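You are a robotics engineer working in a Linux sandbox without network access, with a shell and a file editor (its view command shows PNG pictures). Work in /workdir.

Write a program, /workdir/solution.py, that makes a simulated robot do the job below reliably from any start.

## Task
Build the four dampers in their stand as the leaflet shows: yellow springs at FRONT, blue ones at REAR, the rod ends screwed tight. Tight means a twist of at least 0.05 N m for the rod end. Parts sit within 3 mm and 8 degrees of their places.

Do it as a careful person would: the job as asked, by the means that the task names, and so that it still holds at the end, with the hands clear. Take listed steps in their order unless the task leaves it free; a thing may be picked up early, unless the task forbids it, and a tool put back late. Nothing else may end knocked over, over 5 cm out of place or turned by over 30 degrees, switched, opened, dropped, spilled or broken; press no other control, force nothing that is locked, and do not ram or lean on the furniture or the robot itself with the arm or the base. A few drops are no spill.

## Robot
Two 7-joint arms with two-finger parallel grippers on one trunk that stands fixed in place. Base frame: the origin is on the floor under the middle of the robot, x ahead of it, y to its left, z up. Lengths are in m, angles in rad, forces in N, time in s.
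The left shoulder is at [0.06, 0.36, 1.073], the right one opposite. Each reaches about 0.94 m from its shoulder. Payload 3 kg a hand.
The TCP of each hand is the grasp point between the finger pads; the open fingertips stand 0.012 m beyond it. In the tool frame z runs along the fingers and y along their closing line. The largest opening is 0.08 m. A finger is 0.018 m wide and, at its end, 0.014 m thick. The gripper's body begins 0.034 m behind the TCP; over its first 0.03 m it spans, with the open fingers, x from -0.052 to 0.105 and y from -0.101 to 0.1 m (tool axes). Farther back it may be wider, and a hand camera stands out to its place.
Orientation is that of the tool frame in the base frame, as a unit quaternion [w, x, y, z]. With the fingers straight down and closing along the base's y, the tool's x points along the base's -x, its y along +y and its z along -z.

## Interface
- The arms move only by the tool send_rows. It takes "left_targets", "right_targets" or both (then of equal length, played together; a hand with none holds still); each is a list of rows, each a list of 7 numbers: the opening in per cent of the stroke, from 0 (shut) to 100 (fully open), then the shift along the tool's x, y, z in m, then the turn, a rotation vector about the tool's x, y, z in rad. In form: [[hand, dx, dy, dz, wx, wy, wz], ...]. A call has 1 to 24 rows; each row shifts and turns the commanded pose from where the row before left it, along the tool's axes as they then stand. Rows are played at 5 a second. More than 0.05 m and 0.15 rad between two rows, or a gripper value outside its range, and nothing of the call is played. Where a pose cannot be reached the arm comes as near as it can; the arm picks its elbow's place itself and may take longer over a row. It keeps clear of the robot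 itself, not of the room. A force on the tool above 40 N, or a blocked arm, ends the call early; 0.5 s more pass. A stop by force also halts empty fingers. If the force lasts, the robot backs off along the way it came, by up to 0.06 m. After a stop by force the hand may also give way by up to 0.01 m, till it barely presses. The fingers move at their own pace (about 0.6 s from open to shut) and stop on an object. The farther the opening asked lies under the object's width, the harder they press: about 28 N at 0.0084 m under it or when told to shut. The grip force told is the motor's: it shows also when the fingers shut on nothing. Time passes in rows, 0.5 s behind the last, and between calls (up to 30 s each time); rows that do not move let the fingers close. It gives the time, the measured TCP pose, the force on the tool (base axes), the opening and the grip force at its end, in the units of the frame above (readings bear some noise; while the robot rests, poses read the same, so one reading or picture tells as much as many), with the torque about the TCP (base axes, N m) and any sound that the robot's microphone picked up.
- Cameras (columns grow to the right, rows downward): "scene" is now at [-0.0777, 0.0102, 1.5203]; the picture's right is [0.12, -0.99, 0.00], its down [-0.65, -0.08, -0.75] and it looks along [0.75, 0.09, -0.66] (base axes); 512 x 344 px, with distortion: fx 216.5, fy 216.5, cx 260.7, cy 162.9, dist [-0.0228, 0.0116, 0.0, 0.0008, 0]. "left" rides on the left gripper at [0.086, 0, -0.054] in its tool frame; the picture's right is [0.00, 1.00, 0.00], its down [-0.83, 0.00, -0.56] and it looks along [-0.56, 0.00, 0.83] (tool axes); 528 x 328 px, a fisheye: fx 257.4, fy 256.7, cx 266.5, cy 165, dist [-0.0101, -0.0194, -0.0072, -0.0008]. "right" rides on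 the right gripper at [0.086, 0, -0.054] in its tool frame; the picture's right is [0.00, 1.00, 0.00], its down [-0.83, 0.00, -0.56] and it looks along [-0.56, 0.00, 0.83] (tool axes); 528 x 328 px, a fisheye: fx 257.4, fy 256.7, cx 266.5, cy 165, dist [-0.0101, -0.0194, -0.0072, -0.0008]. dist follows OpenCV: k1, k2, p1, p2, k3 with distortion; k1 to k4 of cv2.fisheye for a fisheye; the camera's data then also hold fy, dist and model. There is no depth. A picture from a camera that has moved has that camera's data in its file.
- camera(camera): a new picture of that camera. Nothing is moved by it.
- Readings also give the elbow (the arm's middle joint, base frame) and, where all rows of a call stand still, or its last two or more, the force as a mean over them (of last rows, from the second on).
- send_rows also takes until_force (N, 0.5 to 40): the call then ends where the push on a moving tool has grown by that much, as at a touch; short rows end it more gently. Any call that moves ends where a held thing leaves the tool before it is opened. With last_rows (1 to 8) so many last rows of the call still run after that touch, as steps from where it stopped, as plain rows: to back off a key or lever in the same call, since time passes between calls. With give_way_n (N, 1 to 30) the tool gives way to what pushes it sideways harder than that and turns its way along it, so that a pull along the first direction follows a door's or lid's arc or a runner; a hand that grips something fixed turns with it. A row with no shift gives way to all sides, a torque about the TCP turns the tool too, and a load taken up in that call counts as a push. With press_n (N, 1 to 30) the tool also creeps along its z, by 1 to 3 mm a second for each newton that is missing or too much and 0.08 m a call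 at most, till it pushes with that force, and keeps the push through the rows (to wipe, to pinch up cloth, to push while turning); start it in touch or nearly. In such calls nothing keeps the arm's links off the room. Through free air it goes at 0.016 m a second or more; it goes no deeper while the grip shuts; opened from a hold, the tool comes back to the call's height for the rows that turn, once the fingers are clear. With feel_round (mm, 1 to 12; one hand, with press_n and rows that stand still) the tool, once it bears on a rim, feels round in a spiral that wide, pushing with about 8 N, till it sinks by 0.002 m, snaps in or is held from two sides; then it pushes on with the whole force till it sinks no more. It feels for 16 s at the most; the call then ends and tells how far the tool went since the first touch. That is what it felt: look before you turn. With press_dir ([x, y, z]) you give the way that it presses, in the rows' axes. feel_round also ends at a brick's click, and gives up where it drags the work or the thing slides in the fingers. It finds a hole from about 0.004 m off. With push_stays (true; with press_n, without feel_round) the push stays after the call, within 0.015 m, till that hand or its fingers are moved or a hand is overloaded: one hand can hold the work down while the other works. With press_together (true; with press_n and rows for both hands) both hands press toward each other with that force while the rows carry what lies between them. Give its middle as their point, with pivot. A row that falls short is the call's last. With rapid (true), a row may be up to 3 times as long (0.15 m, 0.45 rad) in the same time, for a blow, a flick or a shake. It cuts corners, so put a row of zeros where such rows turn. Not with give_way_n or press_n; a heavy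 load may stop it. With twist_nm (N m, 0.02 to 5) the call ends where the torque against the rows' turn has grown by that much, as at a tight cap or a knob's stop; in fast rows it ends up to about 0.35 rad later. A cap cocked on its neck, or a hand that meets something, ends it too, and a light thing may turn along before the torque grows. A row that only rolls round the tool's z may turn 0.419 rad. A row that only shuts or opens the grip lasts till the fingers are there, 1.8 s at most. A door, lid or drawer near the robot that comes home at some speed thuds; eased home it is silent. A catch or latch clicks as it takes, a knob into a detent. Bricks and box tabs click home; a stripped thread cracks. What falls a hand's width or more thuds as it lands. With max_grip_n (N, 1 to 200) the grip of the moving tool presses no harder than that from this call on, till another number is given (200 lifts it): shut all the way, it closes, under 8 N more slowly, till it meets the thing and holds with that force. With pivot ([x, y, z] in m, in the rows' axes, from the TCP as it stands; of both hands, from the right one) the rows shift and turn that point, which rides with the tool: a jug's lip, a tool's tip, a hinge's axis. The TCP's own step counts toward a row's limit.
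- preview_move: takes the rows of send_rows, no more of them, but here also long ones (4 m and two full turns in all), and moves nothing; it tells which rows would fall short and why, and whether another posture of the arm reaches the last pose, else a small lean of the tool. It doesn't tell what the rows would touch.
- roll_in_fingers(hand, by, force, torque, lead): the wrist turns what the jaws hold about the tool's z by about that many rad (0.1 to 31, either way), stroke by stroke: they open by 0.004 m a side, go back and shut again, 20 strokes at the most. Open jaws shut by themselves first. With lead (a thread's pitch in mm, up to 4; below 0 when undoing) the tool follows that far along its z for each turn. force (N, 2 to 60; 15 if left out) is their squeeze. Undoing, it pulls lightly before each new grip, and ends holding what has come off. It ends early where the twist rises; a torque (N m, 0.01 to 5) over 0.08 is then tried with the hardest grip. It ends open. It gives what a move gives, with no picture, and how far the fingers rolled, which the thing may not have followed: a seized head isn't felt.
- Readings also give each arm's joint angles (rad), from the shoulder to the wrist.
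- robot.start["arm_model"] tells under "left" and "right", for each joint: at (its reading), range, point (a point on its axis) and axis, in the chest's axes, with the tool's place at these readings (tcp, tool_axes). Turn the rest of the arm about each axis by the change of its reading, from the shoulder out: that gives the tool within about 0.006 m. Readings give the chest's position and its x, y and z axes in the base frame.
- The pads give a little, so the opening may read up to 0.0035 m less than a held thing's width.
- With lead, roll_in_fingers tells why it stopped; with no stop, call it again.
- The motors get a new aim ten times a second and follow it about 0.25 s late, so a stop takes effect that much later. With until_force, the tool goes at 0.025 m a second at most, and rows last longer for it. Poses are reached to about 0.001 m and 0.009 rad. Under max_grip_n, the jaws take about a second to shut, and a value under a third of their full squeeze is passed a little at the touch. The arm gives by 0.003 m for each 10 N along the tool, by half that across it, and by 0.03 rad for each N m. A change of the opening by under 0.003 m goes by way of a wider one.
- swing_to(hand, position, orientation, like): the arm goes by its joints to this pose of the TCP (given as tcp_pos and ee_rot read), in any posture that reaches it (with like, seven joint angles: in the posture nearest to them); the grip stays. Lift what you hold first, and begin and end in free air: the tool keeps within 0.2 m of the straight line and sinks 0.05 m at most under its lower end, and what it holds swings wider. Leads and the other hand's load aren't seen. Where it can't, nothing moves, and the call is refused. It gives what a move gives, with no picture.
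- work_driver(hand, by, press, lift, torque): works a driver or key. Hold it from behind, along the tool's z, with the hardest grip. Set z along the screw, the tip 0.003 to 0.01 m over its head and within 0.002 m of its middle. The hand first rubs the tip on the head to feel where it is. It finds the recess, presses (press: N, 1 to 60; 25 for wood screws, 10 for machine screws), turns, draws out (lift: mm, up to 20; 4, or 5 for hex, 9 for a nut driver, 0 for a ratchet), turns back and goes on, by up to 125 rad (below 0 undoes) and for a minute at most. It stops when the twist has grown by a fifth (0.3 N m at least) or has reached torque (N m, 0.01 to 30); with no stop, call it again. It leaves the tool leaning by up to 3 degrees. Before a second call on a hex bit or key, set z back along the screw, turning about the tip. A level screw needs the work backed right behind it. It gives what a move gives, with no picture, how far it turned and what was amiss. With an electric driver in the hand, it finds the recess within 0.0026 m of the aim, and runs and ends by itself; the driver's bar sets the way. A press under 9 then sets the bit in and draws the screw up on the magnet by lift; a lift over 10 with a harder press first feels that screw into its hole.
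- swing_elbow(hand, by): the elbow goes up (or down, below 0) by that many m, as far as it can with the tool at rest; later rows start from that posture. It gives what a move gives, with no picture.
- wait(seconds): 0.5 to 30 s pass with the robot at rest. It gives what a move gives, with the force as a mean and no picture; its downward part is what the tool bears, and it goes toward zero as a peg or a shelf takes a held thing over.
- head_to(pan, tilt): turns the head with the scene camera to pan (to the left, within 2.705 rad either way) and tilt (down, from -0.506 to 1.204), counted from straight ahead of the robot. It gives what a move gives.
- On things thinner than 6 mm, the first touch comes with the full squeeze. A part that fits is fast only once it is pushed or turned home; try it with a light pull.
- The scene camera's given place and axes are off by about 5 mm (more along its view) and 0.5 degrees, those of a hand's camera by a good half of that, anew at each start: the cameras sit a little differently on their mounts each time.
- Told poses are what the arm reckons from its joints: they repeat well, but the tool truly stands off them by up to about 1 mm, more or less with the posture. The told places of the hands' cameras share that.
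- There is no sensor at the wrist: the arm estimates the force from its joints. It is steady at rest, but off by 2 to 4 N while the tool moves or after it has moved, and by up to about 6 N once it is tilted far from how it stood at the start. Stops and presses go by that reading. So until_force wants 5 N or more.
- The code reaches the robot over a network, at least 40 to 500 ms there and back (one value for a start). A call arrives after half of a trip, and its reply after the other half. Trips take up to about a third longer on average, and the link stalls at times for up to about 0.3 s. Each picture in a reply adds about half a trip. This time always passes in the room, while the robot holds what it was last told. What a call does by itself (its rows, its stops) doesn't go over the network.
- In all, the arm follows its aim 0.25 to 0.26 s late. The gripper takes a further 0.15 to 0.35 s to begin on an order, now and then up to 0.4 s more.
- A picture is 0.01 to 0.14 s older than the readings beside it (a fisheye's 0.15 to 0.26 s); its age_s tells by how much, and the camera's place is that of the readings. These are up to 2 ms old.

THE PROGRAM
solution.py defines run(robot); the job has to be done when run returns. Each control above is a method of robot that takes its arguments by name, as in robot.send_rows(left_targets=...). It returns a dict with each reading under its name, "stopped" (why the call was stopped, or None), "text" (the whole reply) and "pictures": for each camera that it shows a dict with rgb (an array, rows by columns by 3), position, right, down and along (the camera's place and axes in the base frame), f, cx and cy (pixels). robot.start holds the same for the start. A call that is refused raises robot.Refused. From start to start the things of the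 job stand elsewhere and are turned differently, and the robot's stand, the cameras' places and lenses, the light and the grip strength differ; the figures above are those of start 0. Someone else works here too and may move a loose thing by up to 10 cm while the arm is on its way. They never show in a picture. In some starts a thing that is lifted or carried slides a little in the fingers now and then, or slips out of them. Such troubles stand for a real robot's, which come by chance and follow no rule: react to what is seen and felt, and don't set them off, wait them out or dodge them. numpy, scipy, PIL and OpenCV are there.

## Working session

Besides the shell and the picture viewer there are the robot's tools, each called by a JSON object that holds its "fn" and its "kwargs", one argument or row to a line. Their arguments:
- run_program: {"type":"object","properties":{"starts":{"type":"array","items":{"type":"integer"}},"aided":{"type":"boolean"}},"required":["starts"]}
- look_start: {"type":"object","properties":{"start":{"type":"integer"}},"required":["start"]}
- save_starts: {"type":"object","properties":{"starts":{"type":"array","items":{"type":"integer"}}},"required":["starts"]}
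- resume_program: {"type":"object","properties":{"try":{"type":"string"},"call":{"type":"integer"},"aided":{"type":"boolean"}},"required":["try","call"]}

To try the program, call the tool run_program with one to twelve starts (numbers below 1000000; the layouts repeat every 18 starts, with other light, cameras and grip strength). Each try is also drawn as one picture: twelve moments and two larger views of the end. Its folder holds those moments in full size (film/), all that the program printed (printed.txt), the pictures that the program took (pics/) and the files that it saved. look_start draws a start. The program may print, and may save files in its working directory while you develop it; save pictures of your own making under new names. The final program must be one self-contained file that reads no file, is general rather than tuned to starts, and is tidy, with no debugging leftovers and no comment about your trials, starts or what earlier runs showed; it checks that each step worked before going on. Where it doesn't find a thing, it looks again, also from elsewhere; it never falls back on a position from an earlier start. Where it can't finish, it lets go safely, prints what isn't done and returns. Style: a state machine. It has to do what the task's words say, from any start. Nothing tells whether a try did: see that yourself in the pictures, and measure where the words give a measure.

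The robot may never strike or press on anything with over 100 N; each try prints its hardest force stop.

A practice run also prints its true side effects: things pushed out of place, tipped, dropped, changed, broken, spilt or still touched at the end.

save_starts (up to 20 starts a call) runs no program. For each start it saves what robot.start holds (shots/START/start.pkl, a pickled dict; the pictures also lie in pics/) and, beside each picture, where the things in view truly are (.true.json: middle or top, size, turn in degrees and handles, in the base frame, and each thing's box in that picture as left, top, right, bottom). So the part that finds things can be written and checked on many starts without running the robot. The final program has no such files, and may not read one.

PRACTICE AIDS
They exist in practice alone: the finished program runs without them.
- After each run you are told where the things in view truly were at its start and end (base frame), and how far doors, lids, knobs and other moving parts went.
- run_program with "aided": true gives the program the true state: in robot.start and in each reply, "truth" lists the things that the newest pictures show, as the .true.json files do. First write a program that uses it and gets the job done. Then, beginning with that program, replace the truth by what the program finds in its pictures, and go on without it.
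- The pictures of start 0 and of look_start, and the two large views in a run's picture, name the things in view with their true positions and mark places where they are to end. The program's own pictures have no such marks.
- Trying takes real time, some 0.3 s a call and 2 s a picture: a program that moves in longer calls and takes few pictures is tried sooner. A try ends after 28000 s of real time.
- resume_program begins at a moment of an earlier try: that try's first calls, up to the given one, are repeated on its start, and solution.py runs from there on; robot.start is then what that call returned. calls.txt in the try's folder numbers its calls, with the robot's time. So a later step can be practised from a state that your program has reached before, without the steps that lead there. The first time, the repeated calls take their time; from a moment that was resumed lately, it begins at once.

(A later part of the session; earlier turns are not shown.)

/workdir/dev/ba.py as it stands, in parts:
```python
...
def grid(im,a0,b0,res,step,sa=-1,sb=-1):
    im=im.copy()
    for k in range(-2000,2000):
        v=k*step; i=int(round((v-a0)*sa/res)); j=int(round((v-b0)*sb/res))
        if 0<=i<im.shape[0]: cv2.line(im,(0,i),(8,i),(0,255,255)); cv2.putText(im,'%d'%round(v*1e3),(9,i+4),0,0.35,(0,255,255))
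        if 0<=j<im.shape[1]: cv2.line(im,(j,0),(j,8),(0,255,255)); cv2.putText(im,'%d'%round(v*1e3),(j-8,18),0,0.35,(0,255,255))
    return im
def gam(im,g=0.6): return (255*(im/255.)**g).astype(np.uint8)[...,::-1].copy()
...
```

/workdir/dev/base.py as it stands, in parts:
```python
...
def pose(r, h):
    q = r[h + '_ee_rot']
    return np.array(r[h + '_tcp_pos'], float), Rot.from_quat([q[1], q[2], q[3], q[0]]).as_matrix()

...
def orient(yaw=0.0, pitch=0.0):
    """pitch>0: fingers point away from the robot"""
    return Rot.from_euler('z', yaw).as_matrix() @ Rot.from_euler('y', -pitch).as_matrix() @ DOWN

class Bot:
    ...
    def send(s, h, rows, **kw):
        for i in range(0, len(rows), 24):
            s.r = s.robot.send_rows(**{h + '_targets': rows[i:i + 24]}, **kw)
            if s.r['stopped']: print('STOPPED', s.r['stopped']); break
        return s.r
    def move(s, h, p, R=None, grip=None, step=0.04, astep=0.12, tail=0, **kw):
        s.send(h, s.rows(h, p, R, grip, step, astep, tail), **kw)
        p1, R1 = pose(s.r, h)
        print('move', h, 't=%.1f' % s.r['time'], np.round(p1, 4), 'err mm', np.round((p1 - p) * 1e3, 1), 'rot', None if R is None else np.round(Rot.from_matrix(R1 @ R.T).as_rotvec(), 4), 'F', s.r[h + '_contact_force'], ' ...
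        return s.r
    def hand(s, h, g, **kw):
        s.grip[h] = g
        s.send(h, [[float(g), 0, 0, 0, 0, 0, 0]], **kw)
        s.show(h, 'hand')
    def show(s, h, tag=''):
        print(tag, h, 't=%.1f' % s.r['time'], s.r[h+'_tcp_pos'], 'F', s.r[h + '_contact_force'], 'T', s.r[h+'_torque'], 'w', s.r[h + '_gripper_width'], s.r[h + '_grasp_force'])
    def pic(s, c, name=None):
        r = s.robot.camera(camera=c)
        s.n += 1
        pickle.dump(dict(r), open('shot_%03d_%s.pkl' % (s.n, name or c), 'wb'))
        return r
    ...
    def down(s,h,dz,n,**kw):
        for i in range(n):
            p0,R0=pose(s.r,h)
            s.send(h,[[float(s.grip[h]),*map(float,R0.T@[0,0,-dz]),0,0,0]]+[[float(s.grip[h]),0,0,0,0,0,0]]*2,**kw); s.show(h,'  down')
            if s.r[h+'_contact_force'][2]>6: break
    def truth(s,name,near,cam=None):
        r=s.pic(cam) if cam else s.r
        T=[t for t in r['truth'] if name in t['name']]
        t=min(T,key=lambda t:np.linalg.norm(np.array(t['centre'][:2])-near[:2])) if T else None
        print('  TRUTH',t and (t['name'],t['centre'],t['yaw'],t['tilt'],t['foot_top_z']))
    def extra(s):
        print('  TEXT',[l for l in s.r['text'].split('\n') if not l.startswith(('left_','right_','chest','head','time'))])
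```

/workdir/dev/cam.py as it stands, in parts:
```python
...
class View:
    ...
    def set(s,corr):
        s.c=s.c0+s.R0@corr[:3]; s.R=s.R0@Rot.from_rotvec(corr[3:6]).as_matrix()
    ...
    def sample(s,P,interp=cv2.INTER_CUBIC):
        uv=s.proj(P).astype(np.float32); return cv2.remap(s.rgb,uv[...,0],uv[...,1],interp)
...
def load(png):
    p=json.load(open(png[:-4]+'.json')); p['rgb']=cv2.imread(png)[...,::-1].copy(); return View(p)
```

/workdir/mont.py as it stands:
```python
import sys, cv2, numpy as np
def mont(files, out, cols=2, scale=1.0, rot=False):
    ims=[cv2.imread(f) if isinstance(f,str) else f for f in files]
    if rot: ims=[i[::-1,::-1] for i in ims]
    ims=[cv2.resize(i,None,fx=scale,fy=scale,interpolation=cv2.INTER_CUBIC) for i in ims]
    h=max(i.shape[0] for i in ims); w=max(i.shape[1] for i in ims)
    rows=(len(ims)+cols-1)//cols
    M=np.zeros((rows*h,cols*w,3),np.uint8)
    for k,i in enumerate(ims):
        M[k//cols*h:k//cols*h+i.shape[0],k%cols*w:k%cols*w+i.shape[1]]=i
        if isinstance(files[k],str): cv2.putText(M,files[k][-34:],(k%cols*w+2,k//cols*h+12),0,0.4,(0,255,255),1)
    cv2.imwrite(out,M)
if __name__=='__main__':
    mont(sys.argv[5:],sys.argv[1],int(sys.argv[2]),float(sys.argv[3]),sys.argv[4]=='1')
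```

```bash
cd /workdir; R=runs/006_start0; grep -v "^ *$" $R/printed.txt | sed -e 's/ T \[[^]]*\]//' -e 's/ rot \[[^]]*\]//' -e 's/ \[\]$//' -e 's/ left / /;s/ right / /' | awk '/^move/{if($0!~/xx/) next} {print}' | cut -c1-230
```

```text
  fine [-0.65  0.17  0.3 ] -> [ 0.29 -0.78 -0.29] [1. 3. 0.]
  fine [ 0.28 -0.78 -0.3 ] -> [0.21 0.12 0.04] [ 2.  5. -2.]
  fine [0.21 0.12 0.04] -> [-0.01  0.45 -0.1 ] [ 4.  4. -0.]
STOPPED stopped in row 2 (left hand): the force on the tool changed by as much as was asked; the commanded pose now lies on the row's line, as far along as the tool got
hand t=15.1 [0.7751, 0.2977, 0.813] F [-2.1, -1.1, -0.3] w 0.0165 27.7
  TRUTH ('damper body', [0.776, 0.298, 0.794], -97.0, 0, [0.745, 0.842])
  TRUTH ('damper body', [0.776, 0.299, 0.89], -97.0, 0, [0.842, 0.939])
  fine [-0.72 -0.4  -0.3 ] -> [ 0.13  0.05 -0.04] [-3. -2. -1.]
  TRUTH ('damper body', [0.765, -0.049, 0.809], -90.0, 0, [0.761, 0.858])
  down t=25.1 [0.7644, -0.0487, 0.8265] F [-1.6, -0.2, 1.0] w 0.0165 28.2
  down t=26.4 [0.7642, -0.0488, 0.8245] F [-2.0, -1.4, 1.1] w 0.0165 28.6
  down t=27.8 [0.7643, -0.0489, 0.8227] F [-2.9, 0.0, 1.1] w 0.0165 27.7
  down t=29.2 [0.7644, -0.0489, 0.8205] F [-2.0, 1.0, -0.4] w 0.0165 28.6
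  down t=30.6 [0.7644, -0.049, 0.8183] F [-2.9, 1.4, 0.2] w 0.0165 28.2
  down t=32.0 [0.7644, -0.0491, 0.8168] F [-1.4, 0.8, 2.6] w 0.0165 28.1
  down t=33.5 [0.7644, -0.0491, 0.8168] F [-1.8, 1.1, 5.0] w 0.0165 28.0
  down t=34.8 [0.7646, -0.0492, 0.8168] F [-2.1, 1.4, 7.1] w 0.0165 27.9
  TEXT ["left joints allow a turn about the tool's z of: [4.189, -2.094]"]
hand t=36.6 [0.7645, -0.0492, 0.8168] F [-0.8, -0.2, 0.2] w 0.0324 0.0
  TRUTH ('damper body', [0.765, -0.049, 0.797], -90.0, 0, [0.749, 0.846])
  fine [-0.81 -0.01  0.1 ] -> [ 0.1   0.89 -0.1 ] [ 2.  4. -0.]
  fine [ 0.11  0.89 -0.1 ] -> [-0.48  0.16  0.2 ] [ 2.  4. -0.]
  fine [-0.48  0.16  0.2 ] -> [ 0.33 -0.65  1.1 ] [6. 2. 4.]
hand t=51.2 [0.7804, 0.3415, 0.8089] F [-1.3, -1.4, 1.1] w 0.0168 27.3
  TRUTH ('damper body', [0.781, 0.342, 0.794], -97.0, 0, [0.745, 0.842])
  TRUTH ('damper body', [0.782, 0.342, 0.895], -96.0, 0, [0.846, 0.943])
  fine [0.4  0.6  0.29] -> [-0.7  -0.31 -0.39] [ 4. -6.  6.]
  fine [-0.7  -0.3  -0.41] -> [0.5 0.5 0. ] [ 6.  2. -8.]
  fine [0.5 0.5 0. ] -> [-0.6 -0.1  0. ] [-2.  4.  8.]
  TRUTH ('damper body', [0.764, 0.119, 0.814], -89.0, 0, [0.765, 0.862])
  down t=64.6 [0.7636, 0.1194, 0.8271] F [-0.8, -0.6, 0.5] w 0.0168 28.2
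  down t=66.0 [0.7636, 0.1193, 0.8249] F [-1.7, 0.0, 1.0] w 0.0168 28.6
  down t=67.3 [0.7636, 0.1193, 0.8229] F [-2.0, -0.1, -0.4] w 0.0168 28.4
  down t=68.7 [0.7637, 0.1192, 0.8208] F [-1.3, -0.5, 1.5] w 0.0168 28.0
  down t=70.1 [0.7637, 0.1191, 0.8189] F [0.6, -0.5, -0.3] w 0.0168 28.2
  down t=71.5 [0.7639, 0.1191, 0.8166] F [-1.5, 0.1, 1.8] w 0.0168 27.9
  down t=72.9 [0.7636, 0.1189, 0.8153] F [-0.9, -1.1, 1.7] w 0.0168 27.6
  down t=74.3 [0.7639, 0.119, 0.8129] F [-0.6, -1.0, 0.8] w 0.0168 27.6
  down t=75.7 [0.7641, 0.1189, 0.8129] F [-1.4, -0.7, 3.7] w 0.0168 28.2
  down t=77.1 [0.7643, 0.1188, 0.8128] F [-1.8, 0.7, 7.2] w 0.0168 28.0
  TEXT ["left joints allow a turn about the tool's z of: [4.363, -1.92]"]
hand t=78.7 [0.7643, 0.1187, 0.8128] F [0.4, -0.3, 0.2] w 0.0318 0.1
  TRUTH ('damper body', [0.765, 0.119, 0.797], -89.0, 0, [0.749, 0.846])
  fine [ 0.98 -0.91 -0.41] -> [-0.15  0.13 -0.69] [ 3. -2.  1.]
  fine [-0.15  0.13 -0.69] -> [-0.79 -0.2   0.45] [ 2. -2. -7.]
  fine [-0.79 -0.19  0.45] -> [0.54 0.79 0.15] [2. 1. 7.]
hand t=92.3 [0.6856, 0.2362, 0.7949] F [-0.7, -0.7, 0.6] w 0.0237 13.6
  TRUTH ('damper spring', [0.686, 0.237, 0.778], -71.0, 0, [0.752, 0.805])
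  TRUTH ('damper spring', [0.686, 0.237, 0.894], -71.0, 0, [0.868, 0.92])
  fine [ 0.28 -0.01 -0.92] -> [ 0.26  0.12 -0.81] [ 3. -4. -2.]
  fine [ 0.26  0.12 -0.81] -> [-0.43 -0.4   0.65] [ 5. -4.  2.]
  fine [-0.43 -0.4   0.65] -> [ 0.07  0.35 -1.38] [-4.  4. -1.]
  TRUTH ('damper spring', [0.765, -0.048, 0.846], -113.0, 0, [0.82, 0.872])
  down t=106.0 [0.7643, -0.0485, 0.8548] F [-1.9, -0.2, 0.6] w 0.0237 13.9
  down t=107.4 [0.7642, -0.0482, 0.8465] F [-1.0, -0.3, 0.5] w 0.0237 14.0
  down t=108.7 [0.764, -0.0482, 0.8383] F [-2.3, -0.2, 1.5] w 0.0237 13.9
  down t=110.2 [0.764, -0.0483, 0.8307] F [-1.0, -0.5, 0.8] w 0.0237 13.8
  down t=111.6 [0.7641, -0.0484, 0.8218] F [-3.3, 0.2, 1.2] w 0.0237 13.7
  down t=112.9 [0.7642, -0.0484, 0.8204] F [-2.0, 0.0, 0.5] w 0.0237 13.5
  down t=114.3 [0.7644, -0.0485, 0.8203] F [-3.0, 1.0, 3.6] w 0.0237 14.1
  down t=115.7 [0.7647, -0.0487, 0.8204] F [-3.6, 1.6, 5.6] w 0.0237 13.8
  down t=117.1 [0.7648, -0.0488, 0.8204] F [-3.7, 2.6, 8.0] w 0.0237 13.9
  TEXT ["left joints allow a turn about the tool's z of: [4.189, -2.094]"]
hand t=118.9 [0.7647, -0.0489, 0.8203] F [-2.6, 0.9, 0.1] w 0.0336 0.0
  TRUTH ('damper spring', [0.765, -0.049, 0.804], -113.0, 0, [0.778, 0.83])
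  fine [ 0.26 -0.44  0.  ] -> [ 0.13 -0.06  0.3 ] [ 4. -1.  2.]
hand t=131.6 [0.6716, 0.2774, 0.7949] F [-0.3, 0.9, 0.1] w 0.0237 13.7
  TRUTH ('damper spring', [0.672, 0.278, 0.778], -71.0, 0, [0.752, 0.804])
  TRUTH ('damper spring', [0.672, 0.278, 0.894], -71.0, 0, [0.868, 0.92])
  fine [-0.8   0.31  0.1 ] -> [-0.5   0.31 -0.3 ] [ 2. -2.  4.]
  fine [-0.5  0.3 -0.3] -> [ 0.7  0.5 -0.4] [2. 0. 0.]
  fine [ 0.7  0.5 -0.4] -> [-0.2 -0.5 -0.5] [2. 0. 0.]
  TRUTH ('damper spring', [0.764, 0.12, 0.845], -90.0, 0, [0.819, 0.871])
  down t=144.6 [0.7642, 0.1194, 0.8544] F [-1.6, 0.3, 0.8] w 0.0237 13.9
  down t=146.0 [0.7642, 0.1194, 0.8464] F [-0.7, -0.1, 0.9] w 0.0237 13.6
  down t=147.3 [0.7642, 0.1194, 0.8389] F [-0.9, -0.2, 0.8] w 0.0237 13.8
  down t=148.7 [0.7643, 0.1191, 0.8307] F [-0.9, 0.1, 0.4] w 0.0237 13.5
  down t=150.1 [0.7642, 0.1194, 0.8223] F [-0.1, 0.6, 0.2] w 0.0237 14.1
  down t=151.5 [0.7643, 0.1194, 0.8208] F [-0.3, -0.9, 2.2] w 0.0237 14.0
  down t=153.0 [0.7644, 0.1193, 0.8208] F [-1.3, -0.7, 5.4] w 0.0237 13.9
  down t=154.3 [0.7648, 0.1193, 0.8208] F [-2.6, 0.5, 8.0] w 0.0237 13.8
  TEXT ["left joints allow a turn about the tool's z of: [4.363, -1.92]"]
hand t=156.1 [0.7648, 0.1193, 0.8208] F [-1.5, -0.9, 0.5] w 0.0336 0.1
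  TRUTH ('damper spring', [0.765, 0.12, 0.804], -90.0, 0, [0.778, 0.83])
  fine [ 0.19  0.24 -1.5 ] -> [-0.28  0.11  0.5 ] [-1. -6. -2.]
  fine [-0.28  0.11  0.5 ] -> [0.7  0.15 0.6 ] [-1.  4. -2.]
  fine [0.71 0.15 0.6 ] -> [-0.87 -0.3   0.1 ] [-1.  4.  4.]
hand t=174.0 [0.7806, -0.1463, 0.7654] F [0.1, 0.5, -0.3] w 0.0243 17.7
  TRUTH ('spring cup', [0.78, -0.146, 0.759], -112.0, 0, [0.753, 0.766])
  TRUTH ('spring cup', [0.78, -0.145, 0.873], -112.0, 1, [0.867, 0.88])
  fine [ 0.5 -0.5  0.2] -> [-0.4 -0.3 -0.1] [-6. -6.  6.]
  fine [-0.4 -0.3 -0.1] -> [-0.3  0.2  0.2] [ 2.  0. -6.]
  fine [-0.3  0.2  0.2] -> [-0.1  0.5  0.1] [ 4. -2.  2.]
  TRUTH ('spring cup', [0.765, -0.049, 0.857], -90.0, 0, [0.851, 0.864])
  down t=186.6 [0.7656, -0.0495, 0.8607] F [0.1, 2.2, -0.9] w 0.0243 17.8
  down t=188.0 [0.7657, -0.0497, 0.8573] F [0.2, 1.2, 0.1] w 0.0243 17.6
  down t=189.5 [0.7653, -0.0496, 0.8545] F [-0.1, 1.8, 0.5] w 0.0243 18.3
  down t=190.9 [0.7655, -0.0495, 0.8519] F [0.2, 1.4, 0.1] w 0.0243 17.6
  down t=192.3 [0.7654, -0.0497, 0.8485] F [-0.4, 1.4, -0.2] w 0.0243 17.5
  down t=193.7 [0.7656, -0.0495, 0.8457] F [-0.7, 0.4, -0.2] w 0.0243 17.5
  down t=195.1 [0.7655, -0.0494, 0.8427] F [-0.6, 0.2, -0.8] w 0.0243 18.0
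  down t=196.5 [0.7659, -0.049, 0.8416] F [-1.3, 0.8, 2.7] w 0.0243 17.5
  down t=197.9 [0.7662, -0.0488, 0.8384] F [-1.0, 0.2, 2.4] w 0.0243 17.8
  down t=199.3 [0.766, -0.0487, 0.8384] F [-1.2, -0.2, 7.1] w 0.0243 17.8
  TEXT ["right joints allow a turn about the tool's z of: [1.92, -4.363]"]
hand t=201.4 [0.766, -0.0488, 0.8385] F [-0.1, 0.2, -1.6] w 0.0333 0.1
  TRUTH ('spring cup', [0.765, -0.049, 0.832], -90.0, 0, [0.826, 0.839])
  fine [ 0.26 -0.02 -0.21] -> [-0.77  1.07 -0.45] [ -5.  -0. -11.]
  fine [-0.75  1.08 -0.46] -> [-0.22 -0.48 -0.88] [10.  1. -1.]
  fine [-0.21 -0.47 -0.89] -> [ 0.14 -0.79  0.9 ] [-3.  1. -5.]
hand t=216.3 [0.7638, -0.1869, 0.7683] F [1.8, 1.4, 0.1] w 0.0243 16.8
  TRUTH ('spring cup', [0.764, -0.187, 0.76], -113.0, 1, [0.753, 0.766])
  TRUTH ('spring cup', [0.764, -0.187, 0.871], -112.0, 1, [0.864, 0.878])
  fine [ 0.34 -0.53  0.62] -> [ 0.19  0.04 -0.72] [-1.  0. -1.]
  fine [ 0.19  0.04 -0.72] -> [-0.72  0.89 -0.03] [-1.  0. -1.]
  fine [-0.72  0.89 -0.03] -> [ 0.29 -0.56  0.1 ] [ 0.  3. -1.]
  TRUTH ('spring cup', [0.765, 0.119, 0.858], -60.0, 1, [0.851, 0.865])
  down t=230.0 [0.7655, 0.1194, 0.8637] F [2.8, -0.1, 0.8] w 0.0243 17.0
  down t=231.4 [0.7655, 0.1192, 0.8608] F [1.9, 1.2, 0.0] w 0.0243 16.7
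  down t=232.8 [0.7654, 0.1194, 0.8579] F [1.2, 1.4, -0.7] w 0.0243 16.9
  down t=234.2 [0.7654, 0.1192, 0.8548] F [0.8, 1.1, -0.9] w 0.0243 17.6
  down t=235.6 [0.7654, 0.1193, 0.8519] F [0.6, 0.7, -0.7] w 0.0243 17.2
  down t=237.0 [0.7656, 0.1193, 0.8489] F [1.4, 0.9, -1.7] w 0.0243 17.1
  down t=238.4 [0.7654, 0.1194, 0.8458] F [0.3, 0.5, -1.9] w 0.0243 17.7
  down t=239.8 [0.7655, 0.1192, 0.8423] F [0.3, -0.2, -1.7] w 0.0243 17.3
  down t=241.2 [0.7655, 0.1194, 0.841] F [0.1, 0.1, 1.6] w 0.0243 16.4
  down t=242.6 [0.7659, 0.1198, 0.8409] F [0.0, -0.4, 5.3] w 0.0243 16.9
  down t=244.0 [0.7667, 0.1201, 0.841] F [-0.6, -1.2, 9.6] w 0.0243 16.4
  TEXT ["right joints allow a turn about the tool's z of: [2.094, -4.014]"]
hand t=245.8 [0.7665, 0.12, 0.8409] F [-0.1, -0.6, 0.2] w 0.0333 0.1
  TRUTH ('spring cup', [0.765, 0.119, 0.832], -59.0, 0, [0.826, 0.839])
STOPPED stopped in row 3 (right hand): the force on the tool passed its limit at 40 N (the readings are from after the stop); the commanded pose is now the measured one
  fine [ 0.74 -1.25 15.99] -> [ 3.75 -2.31 12.08] [50.  5.  4.]
  fine [ 3.8  -2.83 11.96] -> [ 2.78 -2.95 11.75] [50. 17. -0.]
STOPPED stopped in row 2 (right hand): the force on the tool passed its limit at 47 N (the readings are from after the stop); the commanded pose is now the measured one
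  fine [ 2.91 -2.97 11.72] -> [ 2.19 -5.76 10.69] [68. 13.  4.]
STOPPED stopped in row 1 (right hand): the force on the tool changed by as much as was asked; the commanded pose now lies on the row's line, as far along as the tool got
hand t=260.9 [0.745, -0.1274, 0.8076] F [-0.2, 1.4, -1.0] w 0.0 21.3
  TRUTH ('rod end', [0.74, -0.129, 0.765], -112.0, 0, [0.752, 0.777])
  TRUTH ('rod end', [0.74, -0.129, 0.765], -112.0, 0, [0.752, 0.777])
  fine [0.47 0.6  0.3 ] -> [-0.43 -0.46  0.5 ] [ 0. -2.  5.]
  fine [-0.43 -0.47  0.5 ] -> [-0.04 -0.14 -0.4 ] [-1.  4. -3.]
  TRUTH ('rod end', [0.74, -0.129, 0.765], -112.0, 0, [0.752, 0.777])
  down t=272.4 [0.7653, -0.0491, 0.8709] F [0.2, -0.6, -0.6] w 0.0 21.8
  down t=273.8 [0.7656, -0.049, 0.87] F [0.5, -0.2, -0.5] w 0.0 21.9
  down t=275.2 [0.7655, -0.049, 0.8689] F [0.3, -0.2, -0.5] w 0.0 21.8
  down t=276.5 [0.7654, -0.0491, 0.8678] F [0.7, -0.1, 0.2] w 0.0 21.5
  down t=277.9 [0.7656, -0.0489, 0.8669] F [1.0, 0.0, -0.2] w 0.0 22.2
  down t=279.4 [0.7656, -0.0492, 0.8659] F [1.0, -0.4, -0.6] w 0.0 21.7
  down t=280.9 [0.7656, -0.049, 0.8652] F [0.9, 0.1, -0.6] w 0.0 22.1
  down t=282.3 [0.7655, -0.0488, 0.8641] F [0.9, 0.2, -0.7] w 0.0 21.7
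  down t=283.7 [0.7656, -0.0488, 0.8631] F [-0.1, 0.6, 0.0] w 0.0 21.4
  down t=285.1 [0.7656, -0.0491, 0.8622] F [0.6, 1.3, -0.4] w 0.0 21.5
  TEXT ["right joints allow a turn about the tool's z of: [2.269, -3.84]", 'stops so far: 2, the hardest at 47 N']
  TRUTH ('rod end', [0.74, -0.129, 0.765], -112.0, 0, [0.752, 0.777])
```

```bash
cd /workdir; grep -n " 24[4-9]\.\| 25[0-2]\." runs/006_start0/calls.txt; cat > dev/e5.py <<'E'
def run(robot):
    b = Bot(robot)
    h='right'
    b.move(h,[0.62,-0.05,0.95],orient())
    b.move('left',[0.62,0.15,0.99],orient(-np.pi/2,0.9),tail=2)
    b.move(h,[0.62,-0.05,0.95],orient(),grip=40,tail=4); b.pic('left'); print(pose(b.r,h))
    b.move(h,[0.62,0.0,0.95],orient(np.pi/2),tail=2); b.pic('left'); print(pose(b.r,h))
    b.move(h,[0.62,0.0,0.97],orient(np.pi/2,1.3),tail=2); b.pic('left'); print(pose(b.r,h))
    b.move(h,[0.62,-0.1,0.95],orient())
    L=[]
    for i in range(60):
        b.send(h,[[40,0.00017,0.00017,0.00017,0,0,0]]); L.append(b.r['right_tcp_pos'])
    M=[]
    for i in range(60):
        b.send(h,[[40,0,0,0,0,0,0.0017]]); M.append(b.r['right_joint angles'][6])
    pickle.dump((L,M),open('log.pkl','wb'))
    print(' '*3000)
E
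cat dev/base.py dev/e5.py > solution.py
```

```text
163:163 244.0 s send_rows
164:164 245.8 s send_rows
165:165 246.1 s camera
166:166 247.5 s send_rows
167:167 250.0 s send_rows
168:168 251.7 s send_rows
```

{"fn": "run_program", "kwargs": {
  "starts": [0],
  "aided": true
}}

```text
start 0: the program ran to its end; ended at 141 s after 129 calls; force stops 0; side effects: none; picture: runs/007_start0/film.png
truly, at the start (base frame, m): damper body middle [0.791, 0.429, 0.793], turned -97.0 degrees; damper spring middle [0.643, 0.36, 0.778], turned -71.0 degrees; spring cup middle [0.78, -0.146, 0.758], turned -112.0 degrees; damper body middle [0.786, 0.385, 0.793], turned -97.0 degrees; damper spring middle [0.672, 0.277, 0.778], turned -71.0 degrees; spring cup middle [0.764, -0.187, 0.758], turned -112.0 degrees; damper body middle [0.781, 0.341, 0.793], turned -97.0 degrees; damper spring middle [0.686, 0.236, 0.778], turned -71.0 degrees; spring cup middle [0.747, -0.227, 0.758], turned -112.0 degrees; damper body middle [0.776, 0.298, 0.793], turned -97.0 degrees; damper spring middle [0.658, 0.319, 0.778], turned -71.0 degrees; spring cup middle [0.73, -0.268, 0.758], turned -112.0 degrees; rod end middle [0.74, -0.129, 0.765], turned -112.0 degrees; rod end middle [0.723, -0.17, 0.765], turned -112.0 degrees; rod end middle [0.706, -0.211, 0.765], turned -112.0 degrees; rod end middle [0.689, -0.251, 0.765], turned -112.0 degrees
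truly, at the end (base frame, m): damper body middle [0.791, 0.429, 0.793], turned -97.0 degrees; damper spring middle [0.643, 0.36, 0.778], turned -71.0 degrees; spring cup middle [0.78, -0.146, 0.758], turned -112.0 degrees; damper body middle [0.786, 0.385, 0.793], turned -97.0 degrees; damper spring middle [0.672, 0.277, 0.778], turned -71.0 degrees; spring cup middle [0.764, -0.187, 0.758], turned -112.0 degrees; damper body middle [0.781, 0.341, 0.793], turned -97.0 degrees; damper spring middle [0.686, 0.236, 0.778], turned -71.0 degrees; spring cup middle [0.747, -0.227, 0.758], turned -112.0 degrees; damper body middle [0.776, 0.298, 0.793], turned -97.0 degrees; damper spring middle [0.658, 0.319, 0.778], turned -71.0 degrees; spring cup middle [0.73, -0.268, 0.758], turned -112.0 degrees; rod end middle [0.74, -0.129, 0.765], turned -112.0 degrees; rod end middle [0.723, -0.17, 0.765], turned -112.0 degrees; rod end middle [0.706, -0.211, 0.765], turned -112.0 degrees; rod end middle [0.689, -0.251, 0.765], turned -112.0 degrees
```

```bash
cd /workdir; python3 - <<'E'
import sys; sys.path[:0]=['dev','.']
from ba import *; from mont import mont; from base import orient
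L,M=pickle.load(open('runs/007_start0/log.pkl','rb')); L=np.array(L)*1e3; M=np.array(M)*1e3
for v in (L[:,0],L[:,1],L[:,2],M/10):
    j=np.where(np.abs(np.diff(v))>0.4)[0]+1; print(j,v[j]-v[0])
Mo=pickle.load(open('tmp/mount0.pkl','rb'))
F=sorted(glob.glob('runs/007_start0/pics/*_left.png'))[1:]
ims=[]
for f,y in zip(F[:2],(-0.05,0)):
    v=load(f); v.set(Mo['left'])
    Z,X=np.meshgrid(np.arange(0.14,-0.03,-0.0005),np.arange(-0.13,0.13,0.0005),indexing='ij')
    ims.append(grid(gam(v.sample(np.stack([0.62-X,0*X+y,Z+0.95],-1))),0.14,-0.13,0.0005,0.02,-1,1))
ims.append(gam(load(F[2]).rgb)[::-1,::-1])
mont(ims,'tmp/a.png',3,1.0)
E
```

```text
[ 5 11 14 23 29 34 40 46 52 58] [ -1.   -1.7  -2.7  -4.5  -5.6  -7.   -8.   -9.3 -10.3 -11.5]
[ 2  7 11 16 19 20 22 27 31 36 40 45 49 53 58] [ 1.   2.   2.9  3.7  4.7  4.   5.1  5.9  6.9  7.7  8.5  9.6 10.3 11.2 12.1]
[ 5 11 14 19 22 27 32 37 38 43 48 53 59] [ -0.8  -1.7  -2.5  -3.2  -4.4  -5.3  -6.3  -6.9  -7.3  -8.6  -9.5 -10.8 -11.7]
[ 4  9 14 19 24 29 34 39 44 49 54 59] [ 0.9  1.8  2.5  3.4  4.2  5.1  6.   6.7  7.6  8.4  9.3 10. ]
```

View /workdir/tmp/a.png

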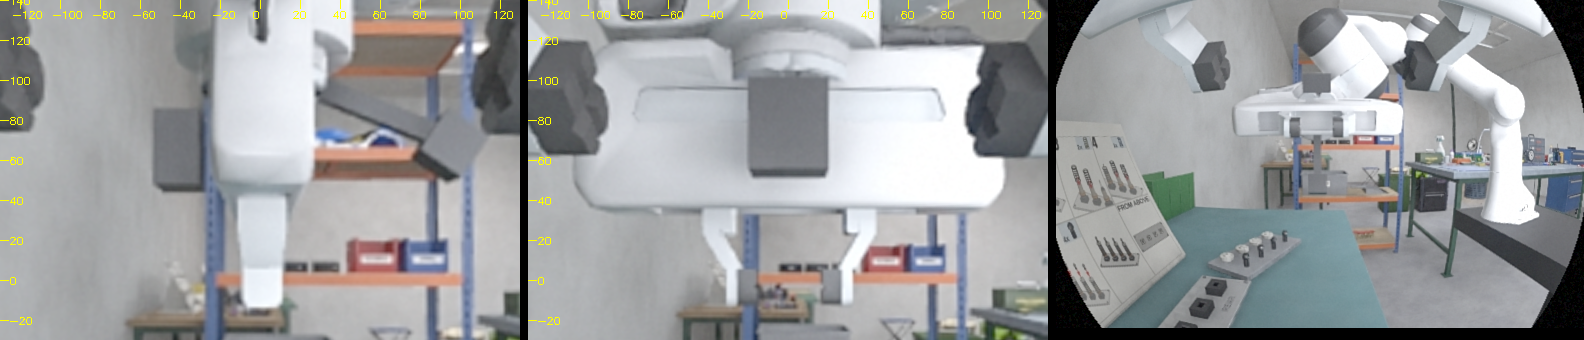

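```bash
cd /workdir; cat >> dev/base.py <<'E'

class Bot2(Bot):
    def __init__(s,robot):
        Bot.__init__(s,robot); s.cmd={h:pose(s.r,h) for h in ('left','right')}
    def rows(s,h,p,R=None,grip=None,step=0.04,astep=0.12,tail=0):
        p0,R0=s.cmd[h]
        if R is None: R=R0
        if grip is not None: s.grip[h]=grip
        w = Rot.from_matrix(R0.T @ R).as_rotvec(); d = np.asarray(p) - p0
        n = int(max(1, np.ceil(np.linalg.norm(d) / step), np.ceil(np.linalg.norm(w) / astep)))
        out=[];pc,Rc=p0,R0
        for i in range(1,n+1):
            a=np.round(Rc.T@(p0+d*i/n-pc),4); b=np.round(Rot.from_matrix(Rc.T@R0@Rot.from_rotvec(w*i/n).as_matrix()).as_rotvec(),4)
            pc,Rc=pc+Rc@a,Rc@Rot.from_rotvec(b).as_matrix(); out.append([float(s.grip[h])]+a.tolist()+b.tolist())
        return out+[[float(s.grip[h])]+[0.0]*6]*tail
    def send(s,h,rows,**kw):
        Bot.send(s,h,rows,**kw)
        pc,Rc=s.cmd[h]
        for r in rows: pc,Rc=pc+Rc@np.round(r[1:4],4),Rc@Rot.from_rotvec(np.round(r[4:],4)).as_matrix()
        pm,Rm=pose(s.r,h)
        if s.r['stopped'] or 'press_n' in kw: pc,Rc=pm,Rm
        elif np.linalg.norm(s.r[h+'_contact_force'])<4:
            pc=pm+Rm@np.clip(Rm.T@(pc-pm),[-.00055,-.00055,-.001],[.00055,.00055,.003]); Rc=Rm@Rot.from_rotvec(np.clip(Rot.from_matrix(Rm.T@Rc).as_rotvec(),-.0055,.0055)).as_matrix()
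        s.cmd[h]=(pc,Rc); return s.r
    def fine(s,h,p,R,tries=3):
        p=np.array(p,float); g=float(s.grip[h]); o=[]
        for i in range(tries+1):
            p0,R0=pose(s.r,h); d=R0.T@(p-p0); o.append(np.round(d*1e3,2).tolist())
            if np.abs(d[:2]).max()<0.0002 or i==tries: break
            th=0.1; a=np.array([d[1],-d[0]])/th
            rows=s.rows(h,p,R)+[[g,0,0,0,0,0,th],[g,*a,0,0,0,0],[g,0,0,0,0,0,-th],[g,*(-a-d[:2]),0,0,0,0]]
            s.send(h,[[float(x) for x in r] for r in rows]+[[g,0,0,0,0,0,0]])
        print('  fine',o)
E
cat > dev/e6.py <<'E'
def run(robot):
    b = Bot2(robot)
    h='right'
    rng=np.random.default_rng(0)
    for i in range(10):
        p=np.array([0.7,-0.05,0.92])+rng.uniform(-.02,.02,3); R=orient(rng.uniform(0,1),rng.uniform(0,.3))
        b.move(h,p,R,tail=1); b.fine(h,p,R)
    SR=[np.array([0.7657,0.0351+(1.5-k)*0.056]) for k in range(4)]
    xy,k=(0.689,-0.251),0
    R=orient(1.19,0.38)
    b.move(h,[*xy,0.88],R,grip=30);b.move(h,[*xy,0.80],R); b.fine(h,[*xy,0.80],R)
    b.move(h,[*xy,0.774],R,until_force=8); b.fine(h,[*xy,0.774],R); b.hand(h,0,max_grip_n=20); b.truth('rod',xy,h)
    b.move(h,[*xy,0.89],R); b.truth('rod',xy,h)
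    R=orient(0.6,0.38)
    b.move(h,[*SR[k],0.89],R); b.move(h,[*SR[k],0.872],R); b.fine(h,[*SR[k],0.872],R); b.truth('rod',SR[k],h)
    b.down(h,0.001,14); b.extra(); b.truth('rod',SR[k],h)
    b.hand(h,30); b.truth('rod',SR[k],h); b.move(h,[*SR[k],0.90],R); b.truth('rod',SR[k],h)
    xy,k=(0.74,-0.129),3
    R=orient(1.19,0)
    b.move(h,[*xy,0.9],R,grip=30);b.move(h,[*xy,0.795],R,until_force=8); b.fine(h,[*xy,0.795],R)
    b.move(h,[*xy,0.772],R,until_force=8); b.hand(h,0,max_grip_n=20); b.truth('rod',xy,h)
    b.move(h,[*xy,0.89],R); b.truth('rod',xy,h)
    b.move(h,[*SR[k],0.89],R); b.move(h,[*SR[k],0.870],R); b.fine(h,[*SR[k],0.870],R); b.truth('rod',SR[k],h)
    b.down(h,0.001,14); b.extra(); b.truth('rod',SR[k],h)
    for i in range(6):
        b.r=robot.roll_in_fingers(hand=h,by=12.5,lead=0.7,torque=0.07); b.show(h); b.extra(); b.truth('rod',SR[k],h)
        if 'twist' in b.r['text'] and 'no stop' not in b.r['text']: break
    print(' '*3000)
E
cat dev/base.py dev/e6.py > solution.py; cat > show.sh <<'E'
#!/bin/bash
R=${1:-$(ls -d runs/* | tail -1)}
grep -v "^ *$" $R/printed.txt | sed -e 's/ rot \[[^]]*\]//' -e 's/ \[\]$//' -e 's/ left / /;s/ right / /' | grep -v ^move | cut -c1-${2:-400}
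E
chmod +x show.sh
```

```text
(no output)
```

{"fn": "resume_program", "kwargs": {
  "try": "006_start0",
  "call": 166,
  "aided": true
}}

```text
start 0: the program ran to its end; ended at 546 s after 108 calls; force stops 0; side effects: none; picture: runs/008_start0/film.png
truly, at the start (base frame, m): damper body middle [0.791, 0.429, 0.793], turned -97.0 degrees; damper spring middle [0.643, 0.36, 0.778], turned -71.0 degrees; spring cup middle [0.78, -0.146, 0.758], turned -112.0 degrees; damper body middle [0.786, 0.385, 0.793], turned -97.0 degrees; damper spring middle [0.672, 0.277, 0.778], turned -71.0 degrees; spring cup middle [0.764, -0.187, 0.758], turned -112.0 degrees; damper body middle [0.781, 0.341, 0.793], turned -97.0 degrees; damper spring middle [0.686, 0.236, 0.778], turned -71.0 degrees; spring cup middle [0.747, -0.227, 0.758], turned -112.0 degrees; damper body middle [0.776, 0.298, 0.793], turned -97.0 degrees; damper spring middle [0.658, 0.319, 0.778], turned -71.0 degrees; spring cup middle [0.73, -0.268, 0.758], turned -112.0 degrees; rod end middle [0.74, -0.129, 0.765], turned -112.0 degrees; rod end middle [0.723, -0.17, 0.765], turned -112.0 degrees; rod end middle [0.706, -0.211, 0.765], turned -112.0 degrees; rod end middle [0.689, -0.251, 0.765], turned -112.0 degrees
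truly, at the end (base frame, m): damper body middle [0.791, 0.429, 0.793], turned -97.0 degrees; damper spring middle [0.643, 0.36, 0.778], turned -71.0 degrees; spring cup middle [0.769, -0.072, 0.833], turned -80.0 degrees; damper body middle [0.786, 0.385, 0.793], turned -97.0 degrees; damper spring middle [0.765, 0.12, 0.804], turned -90.0 degrees; spring cup middle [0.765, 0.119, 0.832], turned -59.0 degrees; damper body middle [0.765, 0.119, 0.797], turned -90.0 degrees; damper spring middle [0.767, -0.064, 0.805], turned -102.0 degrees; spring cup middle [0.746, -0.227, 0.758], turned -112.0 degrees; damper body middle [0.767, -0.062, 0.799], turned -90.0 degrees; damper spring middle [0.658, 0.319, 0.778], turned -71.0 degrees; spring cup middle [0.73, -0.268, 0.758], turned -112.0 degrees; rod end middle [0.77, -0.077, 0.852], turned -71.0 degrees; rod end middle [0.722, -0.17, 0.765], turned -112.0 degrees; rod end middle [0.705, -0.211, 0.765], turned -112.0 degrees; rod end middle [0.765, 0.119, 0.856], turned -146.0 degrees
```

```bash
cd /workdir; ./show.sh
```

```text
  fine [[0.03, 0.09, 0.06]]
  fine [[0.2, -0.2, 0.28], [0.74, -0.17, 0.53], [0.08, -0.34, -0.0], [0.66, -0.53, 0.35]]
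  fine [[0.33, -0.49, 0.65], [0.1, 0.21, 0.19], [0.2, 0.11, 0.16], [0.02, -0.29, 0.2]]
  fine [[-0.07, 0.21, 0.15], [-0.12, -0.23, 0.36], [0.16, -0.46, 0.32], [-0.23, -0.26, 0.27]]
  fine [[-0.11, -0.02, 0.2]]
  fine [[-0.1, -0.74, -0.01], [-0.33, 0.41, -0.27], [0.21, 0.09, 0.43], [0.13, 0.23, -0.06]]
  fine [[0.17, 0.57, 0.37], [0.02, -0.06, 0.1]]
  fine [[0.06, -0.27, 0.42], [0.29, 0.55, 0.39], [-0.28, 0.47, 0.35], [-0.11, -0.07, -0.17]]
  fine [[0.03, 0.31, -0.08], [0.28, -0.04, 0.1], [0.01, 0.4, 0.03], [-0.35, 0.27, 0.17]]
  fine [[-0.4, -0.65, -0.13], [-0.22, 0.37, 0.13], [0.29, 0.4, 0.52], [0.08, 0.58, 0.57]]
  fine [[0.13, 0.76, 0.38], [-0.11, 0.45, -0.17], [0.41, 0.52, 0.16], [-0.01, 0.58, 0.22]]
  fine [[0.09, 0.32, 0.18], [0.12, 0.5, 0.06], [-0.43, 0.28, 0.07], [0.17, 0.46, -0.07]]
hand t=328.5 [0.6895, -0.251, 0.774] F [0.8, 0.8, -0.3] T [-0.43, 0.2, 0.19] w 0.009 15.0
  TRUTH ('rod end', [0.689, -0.251, 0.765], -112.0, 0, [0.752, 0.778])
  TRUTH ('rod end', [0.689, -0.251, 0.881], -112.0, 0, [0.869, 0.894])
  fine [[0.89, -0.46, 0.72], [-0.71, 0.24, 0.61], [-0.74, -0.01, 0.08], [-0.13, -0.39, 0.27]]
  TRUTH ('rod end', [0.765, 0.119, 0.863], -146.0, 0, [0.851, 0.876])
  down t=342.3 [0.7653, 0.1192, 0.8712] F [0.5, 1.6, -0.7] T [-0.22, 0.15, 0.08] w 0.009 14.7
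  down t=343.7 [0.7652, 0.1192, 0.8704] F [0.2, 1.5, -1.0] T [-0.13, 0.11, 0.19] w 0.009 15.2
  down t=345.1 [0.7654, 0.1194, 0.8694] F [0.0, 1.4, -1.4] T [-0.21, 0.05, 0.14] w 0.009 14.8
  down t=346.6 [0.7654, 0.1193, 0.8685] F [-0.6, 0.8, -0.6] T [-0.15, -0.05, 0.14] w 0.009 15.5
  down t=347.9 [0.7652, 0.1193, 0.8674] F [0.6, 0.7, -0.4] T [-0.1, 0.06, 0.28] w 0.009 14.8
  down t=349.4 [0.7651, 0.1194, 0.8666] F [0.8, 1.4, -0.2] T [-0.15, 0.29, 0.15] w 0.009 15.0
  down t=350.7 [0.7653, 0.1194, 0.8653] F [0.5, 1.3, 0.4] T [-0.22, 0.17, 0.2] w 0.009 15.1
  down t=352.1 [0.7653, 0.1194, 0.8649] F [0.8, 0.9, 1.8] T [0.02, 0.32, 0.24] w 0.009 15.4
  down t=353.6 [0.7653, 0.1193, 0.8649] F [0.8, 1.3, 3.4] T [0.0, 0.39, 0.26] w 0.009 15.6
  down t=354.9 [0.7653, 0.1193, 0.8649] F [0.6, 1.2, 4.6] T [-0.1, 0.33, 0.23] w 0.009 14.9
  down t=356.3 [0.7654, 0.1194, 0.8649] F [0.1, 0.8, 5.9] T [-0.19, 0.33, 0.26] w 0.009 15.3
  down t=357.7 [0.7656, 0.119, 0.8649] F [-0.1, 1.6, 7.0] T [-0.22, 0.38, 0.16] w 0.009 15.5
  TEXT ["right joints allow a turn about the tool's z of: [2.269, -3.84]"]
  TRUTH ('rod end', [0.765, 0.119, 0.856], -146.0, 0, [0.843, 0.869])
hand t=359.9 [0.7654, 0.1188, 0.8647] F [0.6, 1.5, 0.1] T [-0.38, 0.43, 0.21] w 0.024 0.1
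  TRUTH ('rod end', [0.765, 0.119, 0.856], -146.0, 0, [0.843, 0.869])
  TRUTH ('rod end', [0.765, 0.119, 0.856], -146.0, 0, [0.843, 0.869])
  fine [[-0.41, 0.06, -0.6], [-0.84, -0.2, -0.9], [-0.39, -0.17, -0.6], [0.17, -0.39, -0.5]]
hand t=379.5 [0.7398, -0.1289, 0.7717] F [0.5, 1.9, -0.6] T [-0.2, -0.02, 0.11] w 0.009 16.4
  TRUTH ('rod end', [0.74, -0.129, 0.765], -111.0, 4, [0.752, 0.778])
  TRUTH ('rod end', [0.74, -0.129, 0.884], -111.0, 3, [0.871, 0.897])
  fine [[0.11, -0.26, 1.1], [0.26, 0.11, -0.3], [0.32, 0.52, -0.2], [-0.13, 0.48, -0.7]]
  TRUTH ('rod end', [0.766, -0.05, 0.863], -111.0, 3, [0.85, 0.876])
  down t=391.8 [0.7659, -0.049, 0.8687] F [0.9, 0.7, -0.3] T [-0.12, 0.17, 0.11] w 0.009 16.3
  down t=393.2 [0.7659, -0.0491, 0.8679] F [1.0, 1.1, -0.3] T [-0.06, 0.12, 0.18] w 0.009 16.6
  down t=394.6 [0.7659, -0.049, 0.8667] F [0.6, 1.0, -0.2] T [-0.13, 0.17, 0.16] w 0.009 16.7
  down t=396.0 [0.7658, -0.049, 0.8658] F [0.5, 1.1, 0.3] T [-0.2, 0.1, 0.14] w 0.009 16.2
  down t=397.4 [0.7658, -0.049, 0.865] F [0.5, 0.6, 0.3] T [0.03, 0.01, 0.11] w 0.009 16.5
  down t=398.8 [0.7661, -0.0491, 0.8636] F [1.0, 0.0, 0.6] T [-0.16, -0.07, 0.12] w 0.009 16.2
  down t=400.1 [0.7661, -0.0489, 0.8626] F [1.2, 0.0, 0.0] T [-0.02, -0.04, 0.06] w 0.0087 16.6
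  down t=401.5 [0.7662, -0.0488, 0.8625] F [0.7, 0.3, 2.9] T [-0.01, -0.06, 0.15] w 0.0087 15.7
  down t=402.9 [0.7662, -0.0488, 0.8625] F [0.5, 0.2, 4.7] T [-0.04, -0.09, 0.09] w 0.0087 16.4
  down t=404.3 [0.7664, -0.0486, 0.8625] F [-0.2, -0.2, 6.0] T [-0.14, 0.1, 0.03] w 0.0087 15.9
  down t=405.8 [0.7664, -0.0486, 0.8625] F [0.2, -0.2, 6.1] T [-0.08, 0.11, 0.05] w 0.0087 16.8
  TEXT ["right joints allow a turn about the tool's z of: [2.967, -3.142]"]
  TRUTH ('rod end', [0.766, -0.049, 0.856], -111.0, 1, [0.843, 0.869])
 t=456.0 [0.7652, -0.0482, 0.8621] F [-0.1, 0.8, -0.9] T [-0.2, 0.02, 0.02] w 0.0156 0.1
  TEXT ['fingers rolled: 12.497', 'strokes: 6']
  TRUTH ('rod end', [0.765, -0.049, 0.854], -105.0, 0, [0.842, 0.867])
 t=506.1 [0.7633, -0.0486, 0.862] F [0.9, 1.6, -0.3] T [-0.22, 0.08, 0.13] w 0.0159 0.0
  TEXT ['fingers rolled: 12.497', 'strokes: 6']
  TRUTH ('rod end', [0.765, -0.049, 0.853], -96.0, 0, [0.84, 0.866])
 t=537.6 [0.7622, -0.0485, 0.8594] F [-0.4, -0.4, -1.2] T [0.0, -0.29, -0.02] w 0.0 8.5
  TEXT ['fingers rolled: 5.934', 'strokes: 3', 'stopped: the grip shut on nothing']
  TRUTH ('rod end', [0.77, -0.077, 0.852], -71.0, 16, [0.838, 0.866])
 t=540.3 [0.7622, -0.0485, 0.8594] F [-0.4, -0.6, -0.9] T [0.06, -0.23, -0.06] w 0.0 7.8
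  TEXT ['fingers rolled: 0.0', 'strokes: 0', 'stopped: the jaws are shut, and hold nothing']
  TRUTH ('rod end', [0.77, -0.077, 0.852], -71.0, 16, [0.838, 0.866])
 t=543.1 [0.7622, -0.0485, 0.8594] F [0.1, -0.6, -1.0] T [0.03, -0.11, 0.08] w 0.0 7.1
  TEXT ['fingers rolled: 0.0', 'strokes: 0', 'stopped: the jaws are shut, and hold nothing']
  TRUTH ('rod end', [0.77, -0.077, 0.852], -71.0, 16, [0.838, 0.866])
 t=545.8 [0.7622, -0.0485, 0.8594] F [0.1, -0.4, -1.1] T [-0.08, -0.11, 0.03] w 0.0 7.3
  TEXT ['fingers rolled: 0.0', 'strokes: 0', 'stopped: the jaws are shut, and hold nothing']
  TRUTH ('rod end', [0.77, -0.077, 0.852], -71.0, 16, [0.838, 0.866])
```

```bash
cd /workdir; cat > crop.py <<'E'
import sys,cv2,numpy as np
from mont import mont
def crop(f):
    im=cv2.imread(f)[::-1,::-1][0:230,130:394]; im=(255*(im/255.)**0.7).astype(np.uint8).copy(); cv2.putText(im,f.split('/')[-1],(2,225),0,0.35,(0,255,255)); return im
mont([crop(f) for f in sys.argv[3:]],'tmp/a.png',int(sys.argv[1]),float(sys.argv[2]))
E
ls runs/008_start0/pics/*_right.png | xargs -n1 basename | tr '\n' ' '; python3 crop.py 4 1.4 $(ls runs/008_start0/pics/*_right.png | sed -n '2p;4p;5p;7p;8p;11p;13p;14p')
```

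```text
248_right.png 250_right.png 256_right.png 270_right.png 272_right.png 274_right.png 283_right.png 285_right.png 292_right.png 304_right.png 307_right.png 310_right.png 313_right.png 315_right.png 317_right.png 319_right.png 
```

View /workdir/tmp/a.png

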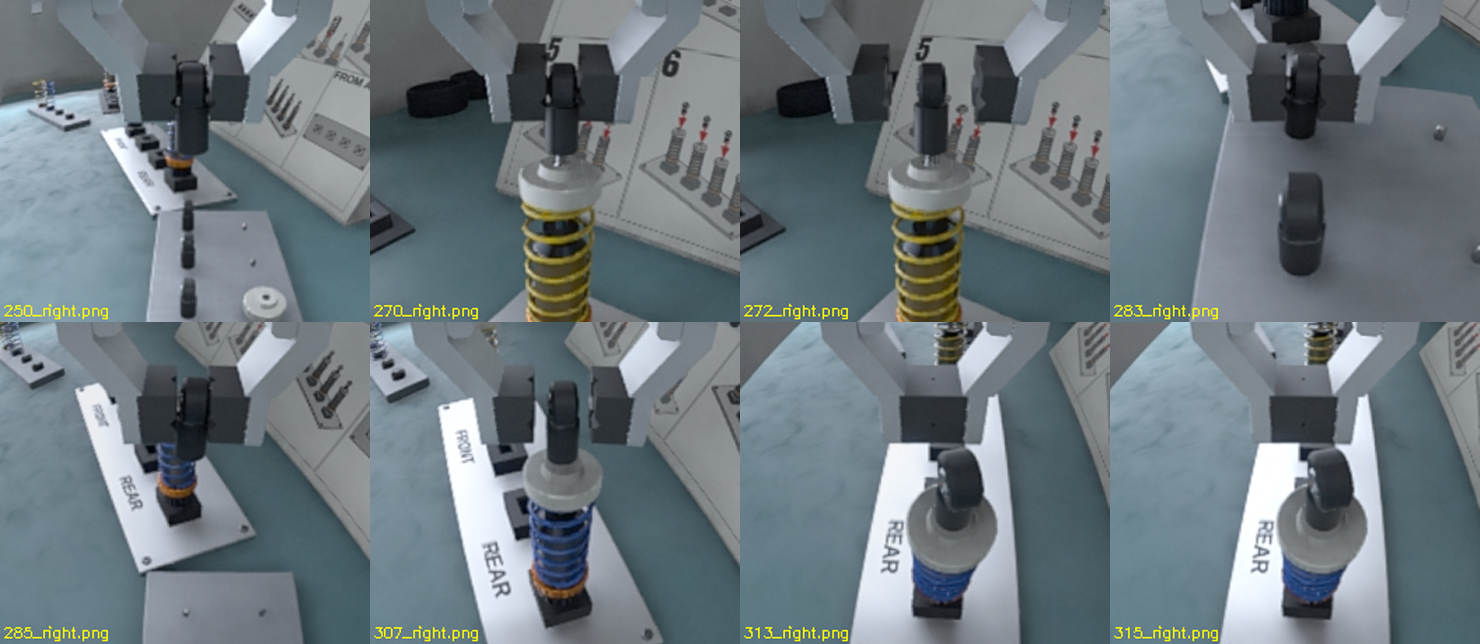

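```bash
cd /workdir; grep -B3 -m1 roll_in runs/008_start0/calls.txt; head -2 runs/008_start0/calls.txt; cat > dev/e7.py <<'E'
def run(robot):
    b = Bot2(robot)
    h='right'
    S=np.array([0.7657,-0.0489]); z=0.8625; yaw0=1.19
    def tz(tag):
        b.r=robot.wait(seconds=1); b.show(h,tag)
    b.hand(h,24); tz('open')
    for i in range(15):
        b.move(h,[*S,z],orient(yaw0,0)); b.hand(h,0,max_grip_n=15)
        if i>8: tz('shut')
        b.send(h,[[0.,0,0,0.0001*(k%3==0),0,0,np.pi/12] for k in range(12)],twist_nm=0.08); z-=0.00035
        st=b.r['stopped']; tz('turned %d %.3f'%(i,b.r['right_joint angles'][6]))
        if i>8 or st: b.truth('rod',S,h)
        if st or i==14:
            for j in range(12):
                b.send(h,[[0.,0,0,0,0,0,0.05]]+[[0.]*7]*4); b.show(h,' more %.3f'%b.r['right_joint angles'][6]); 
                if 'sound' in b.r['text']: b.extra()
                if j%4==3: b.truth('rod',S,h); b.truth('body',S,h)
            b.hand(h,24); tz('open');b.truth('rod',S,h); b.truth('body',S,h)
            break
        b.hand(h,24)
        b.send(h,[[24.,0,0,0,0,0,-np.pi/8]]*8)
    print(' '*3000)
E
cat dev/base.py dev/e7.py > solution.py
```

```text
260 404.3 s send_rows
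261 405.8 s send_rows
262 406.1 s camera
263 456.0 s roll_in_fingers
1 1.7 s send_rows
2 4.0 s send_rows
```

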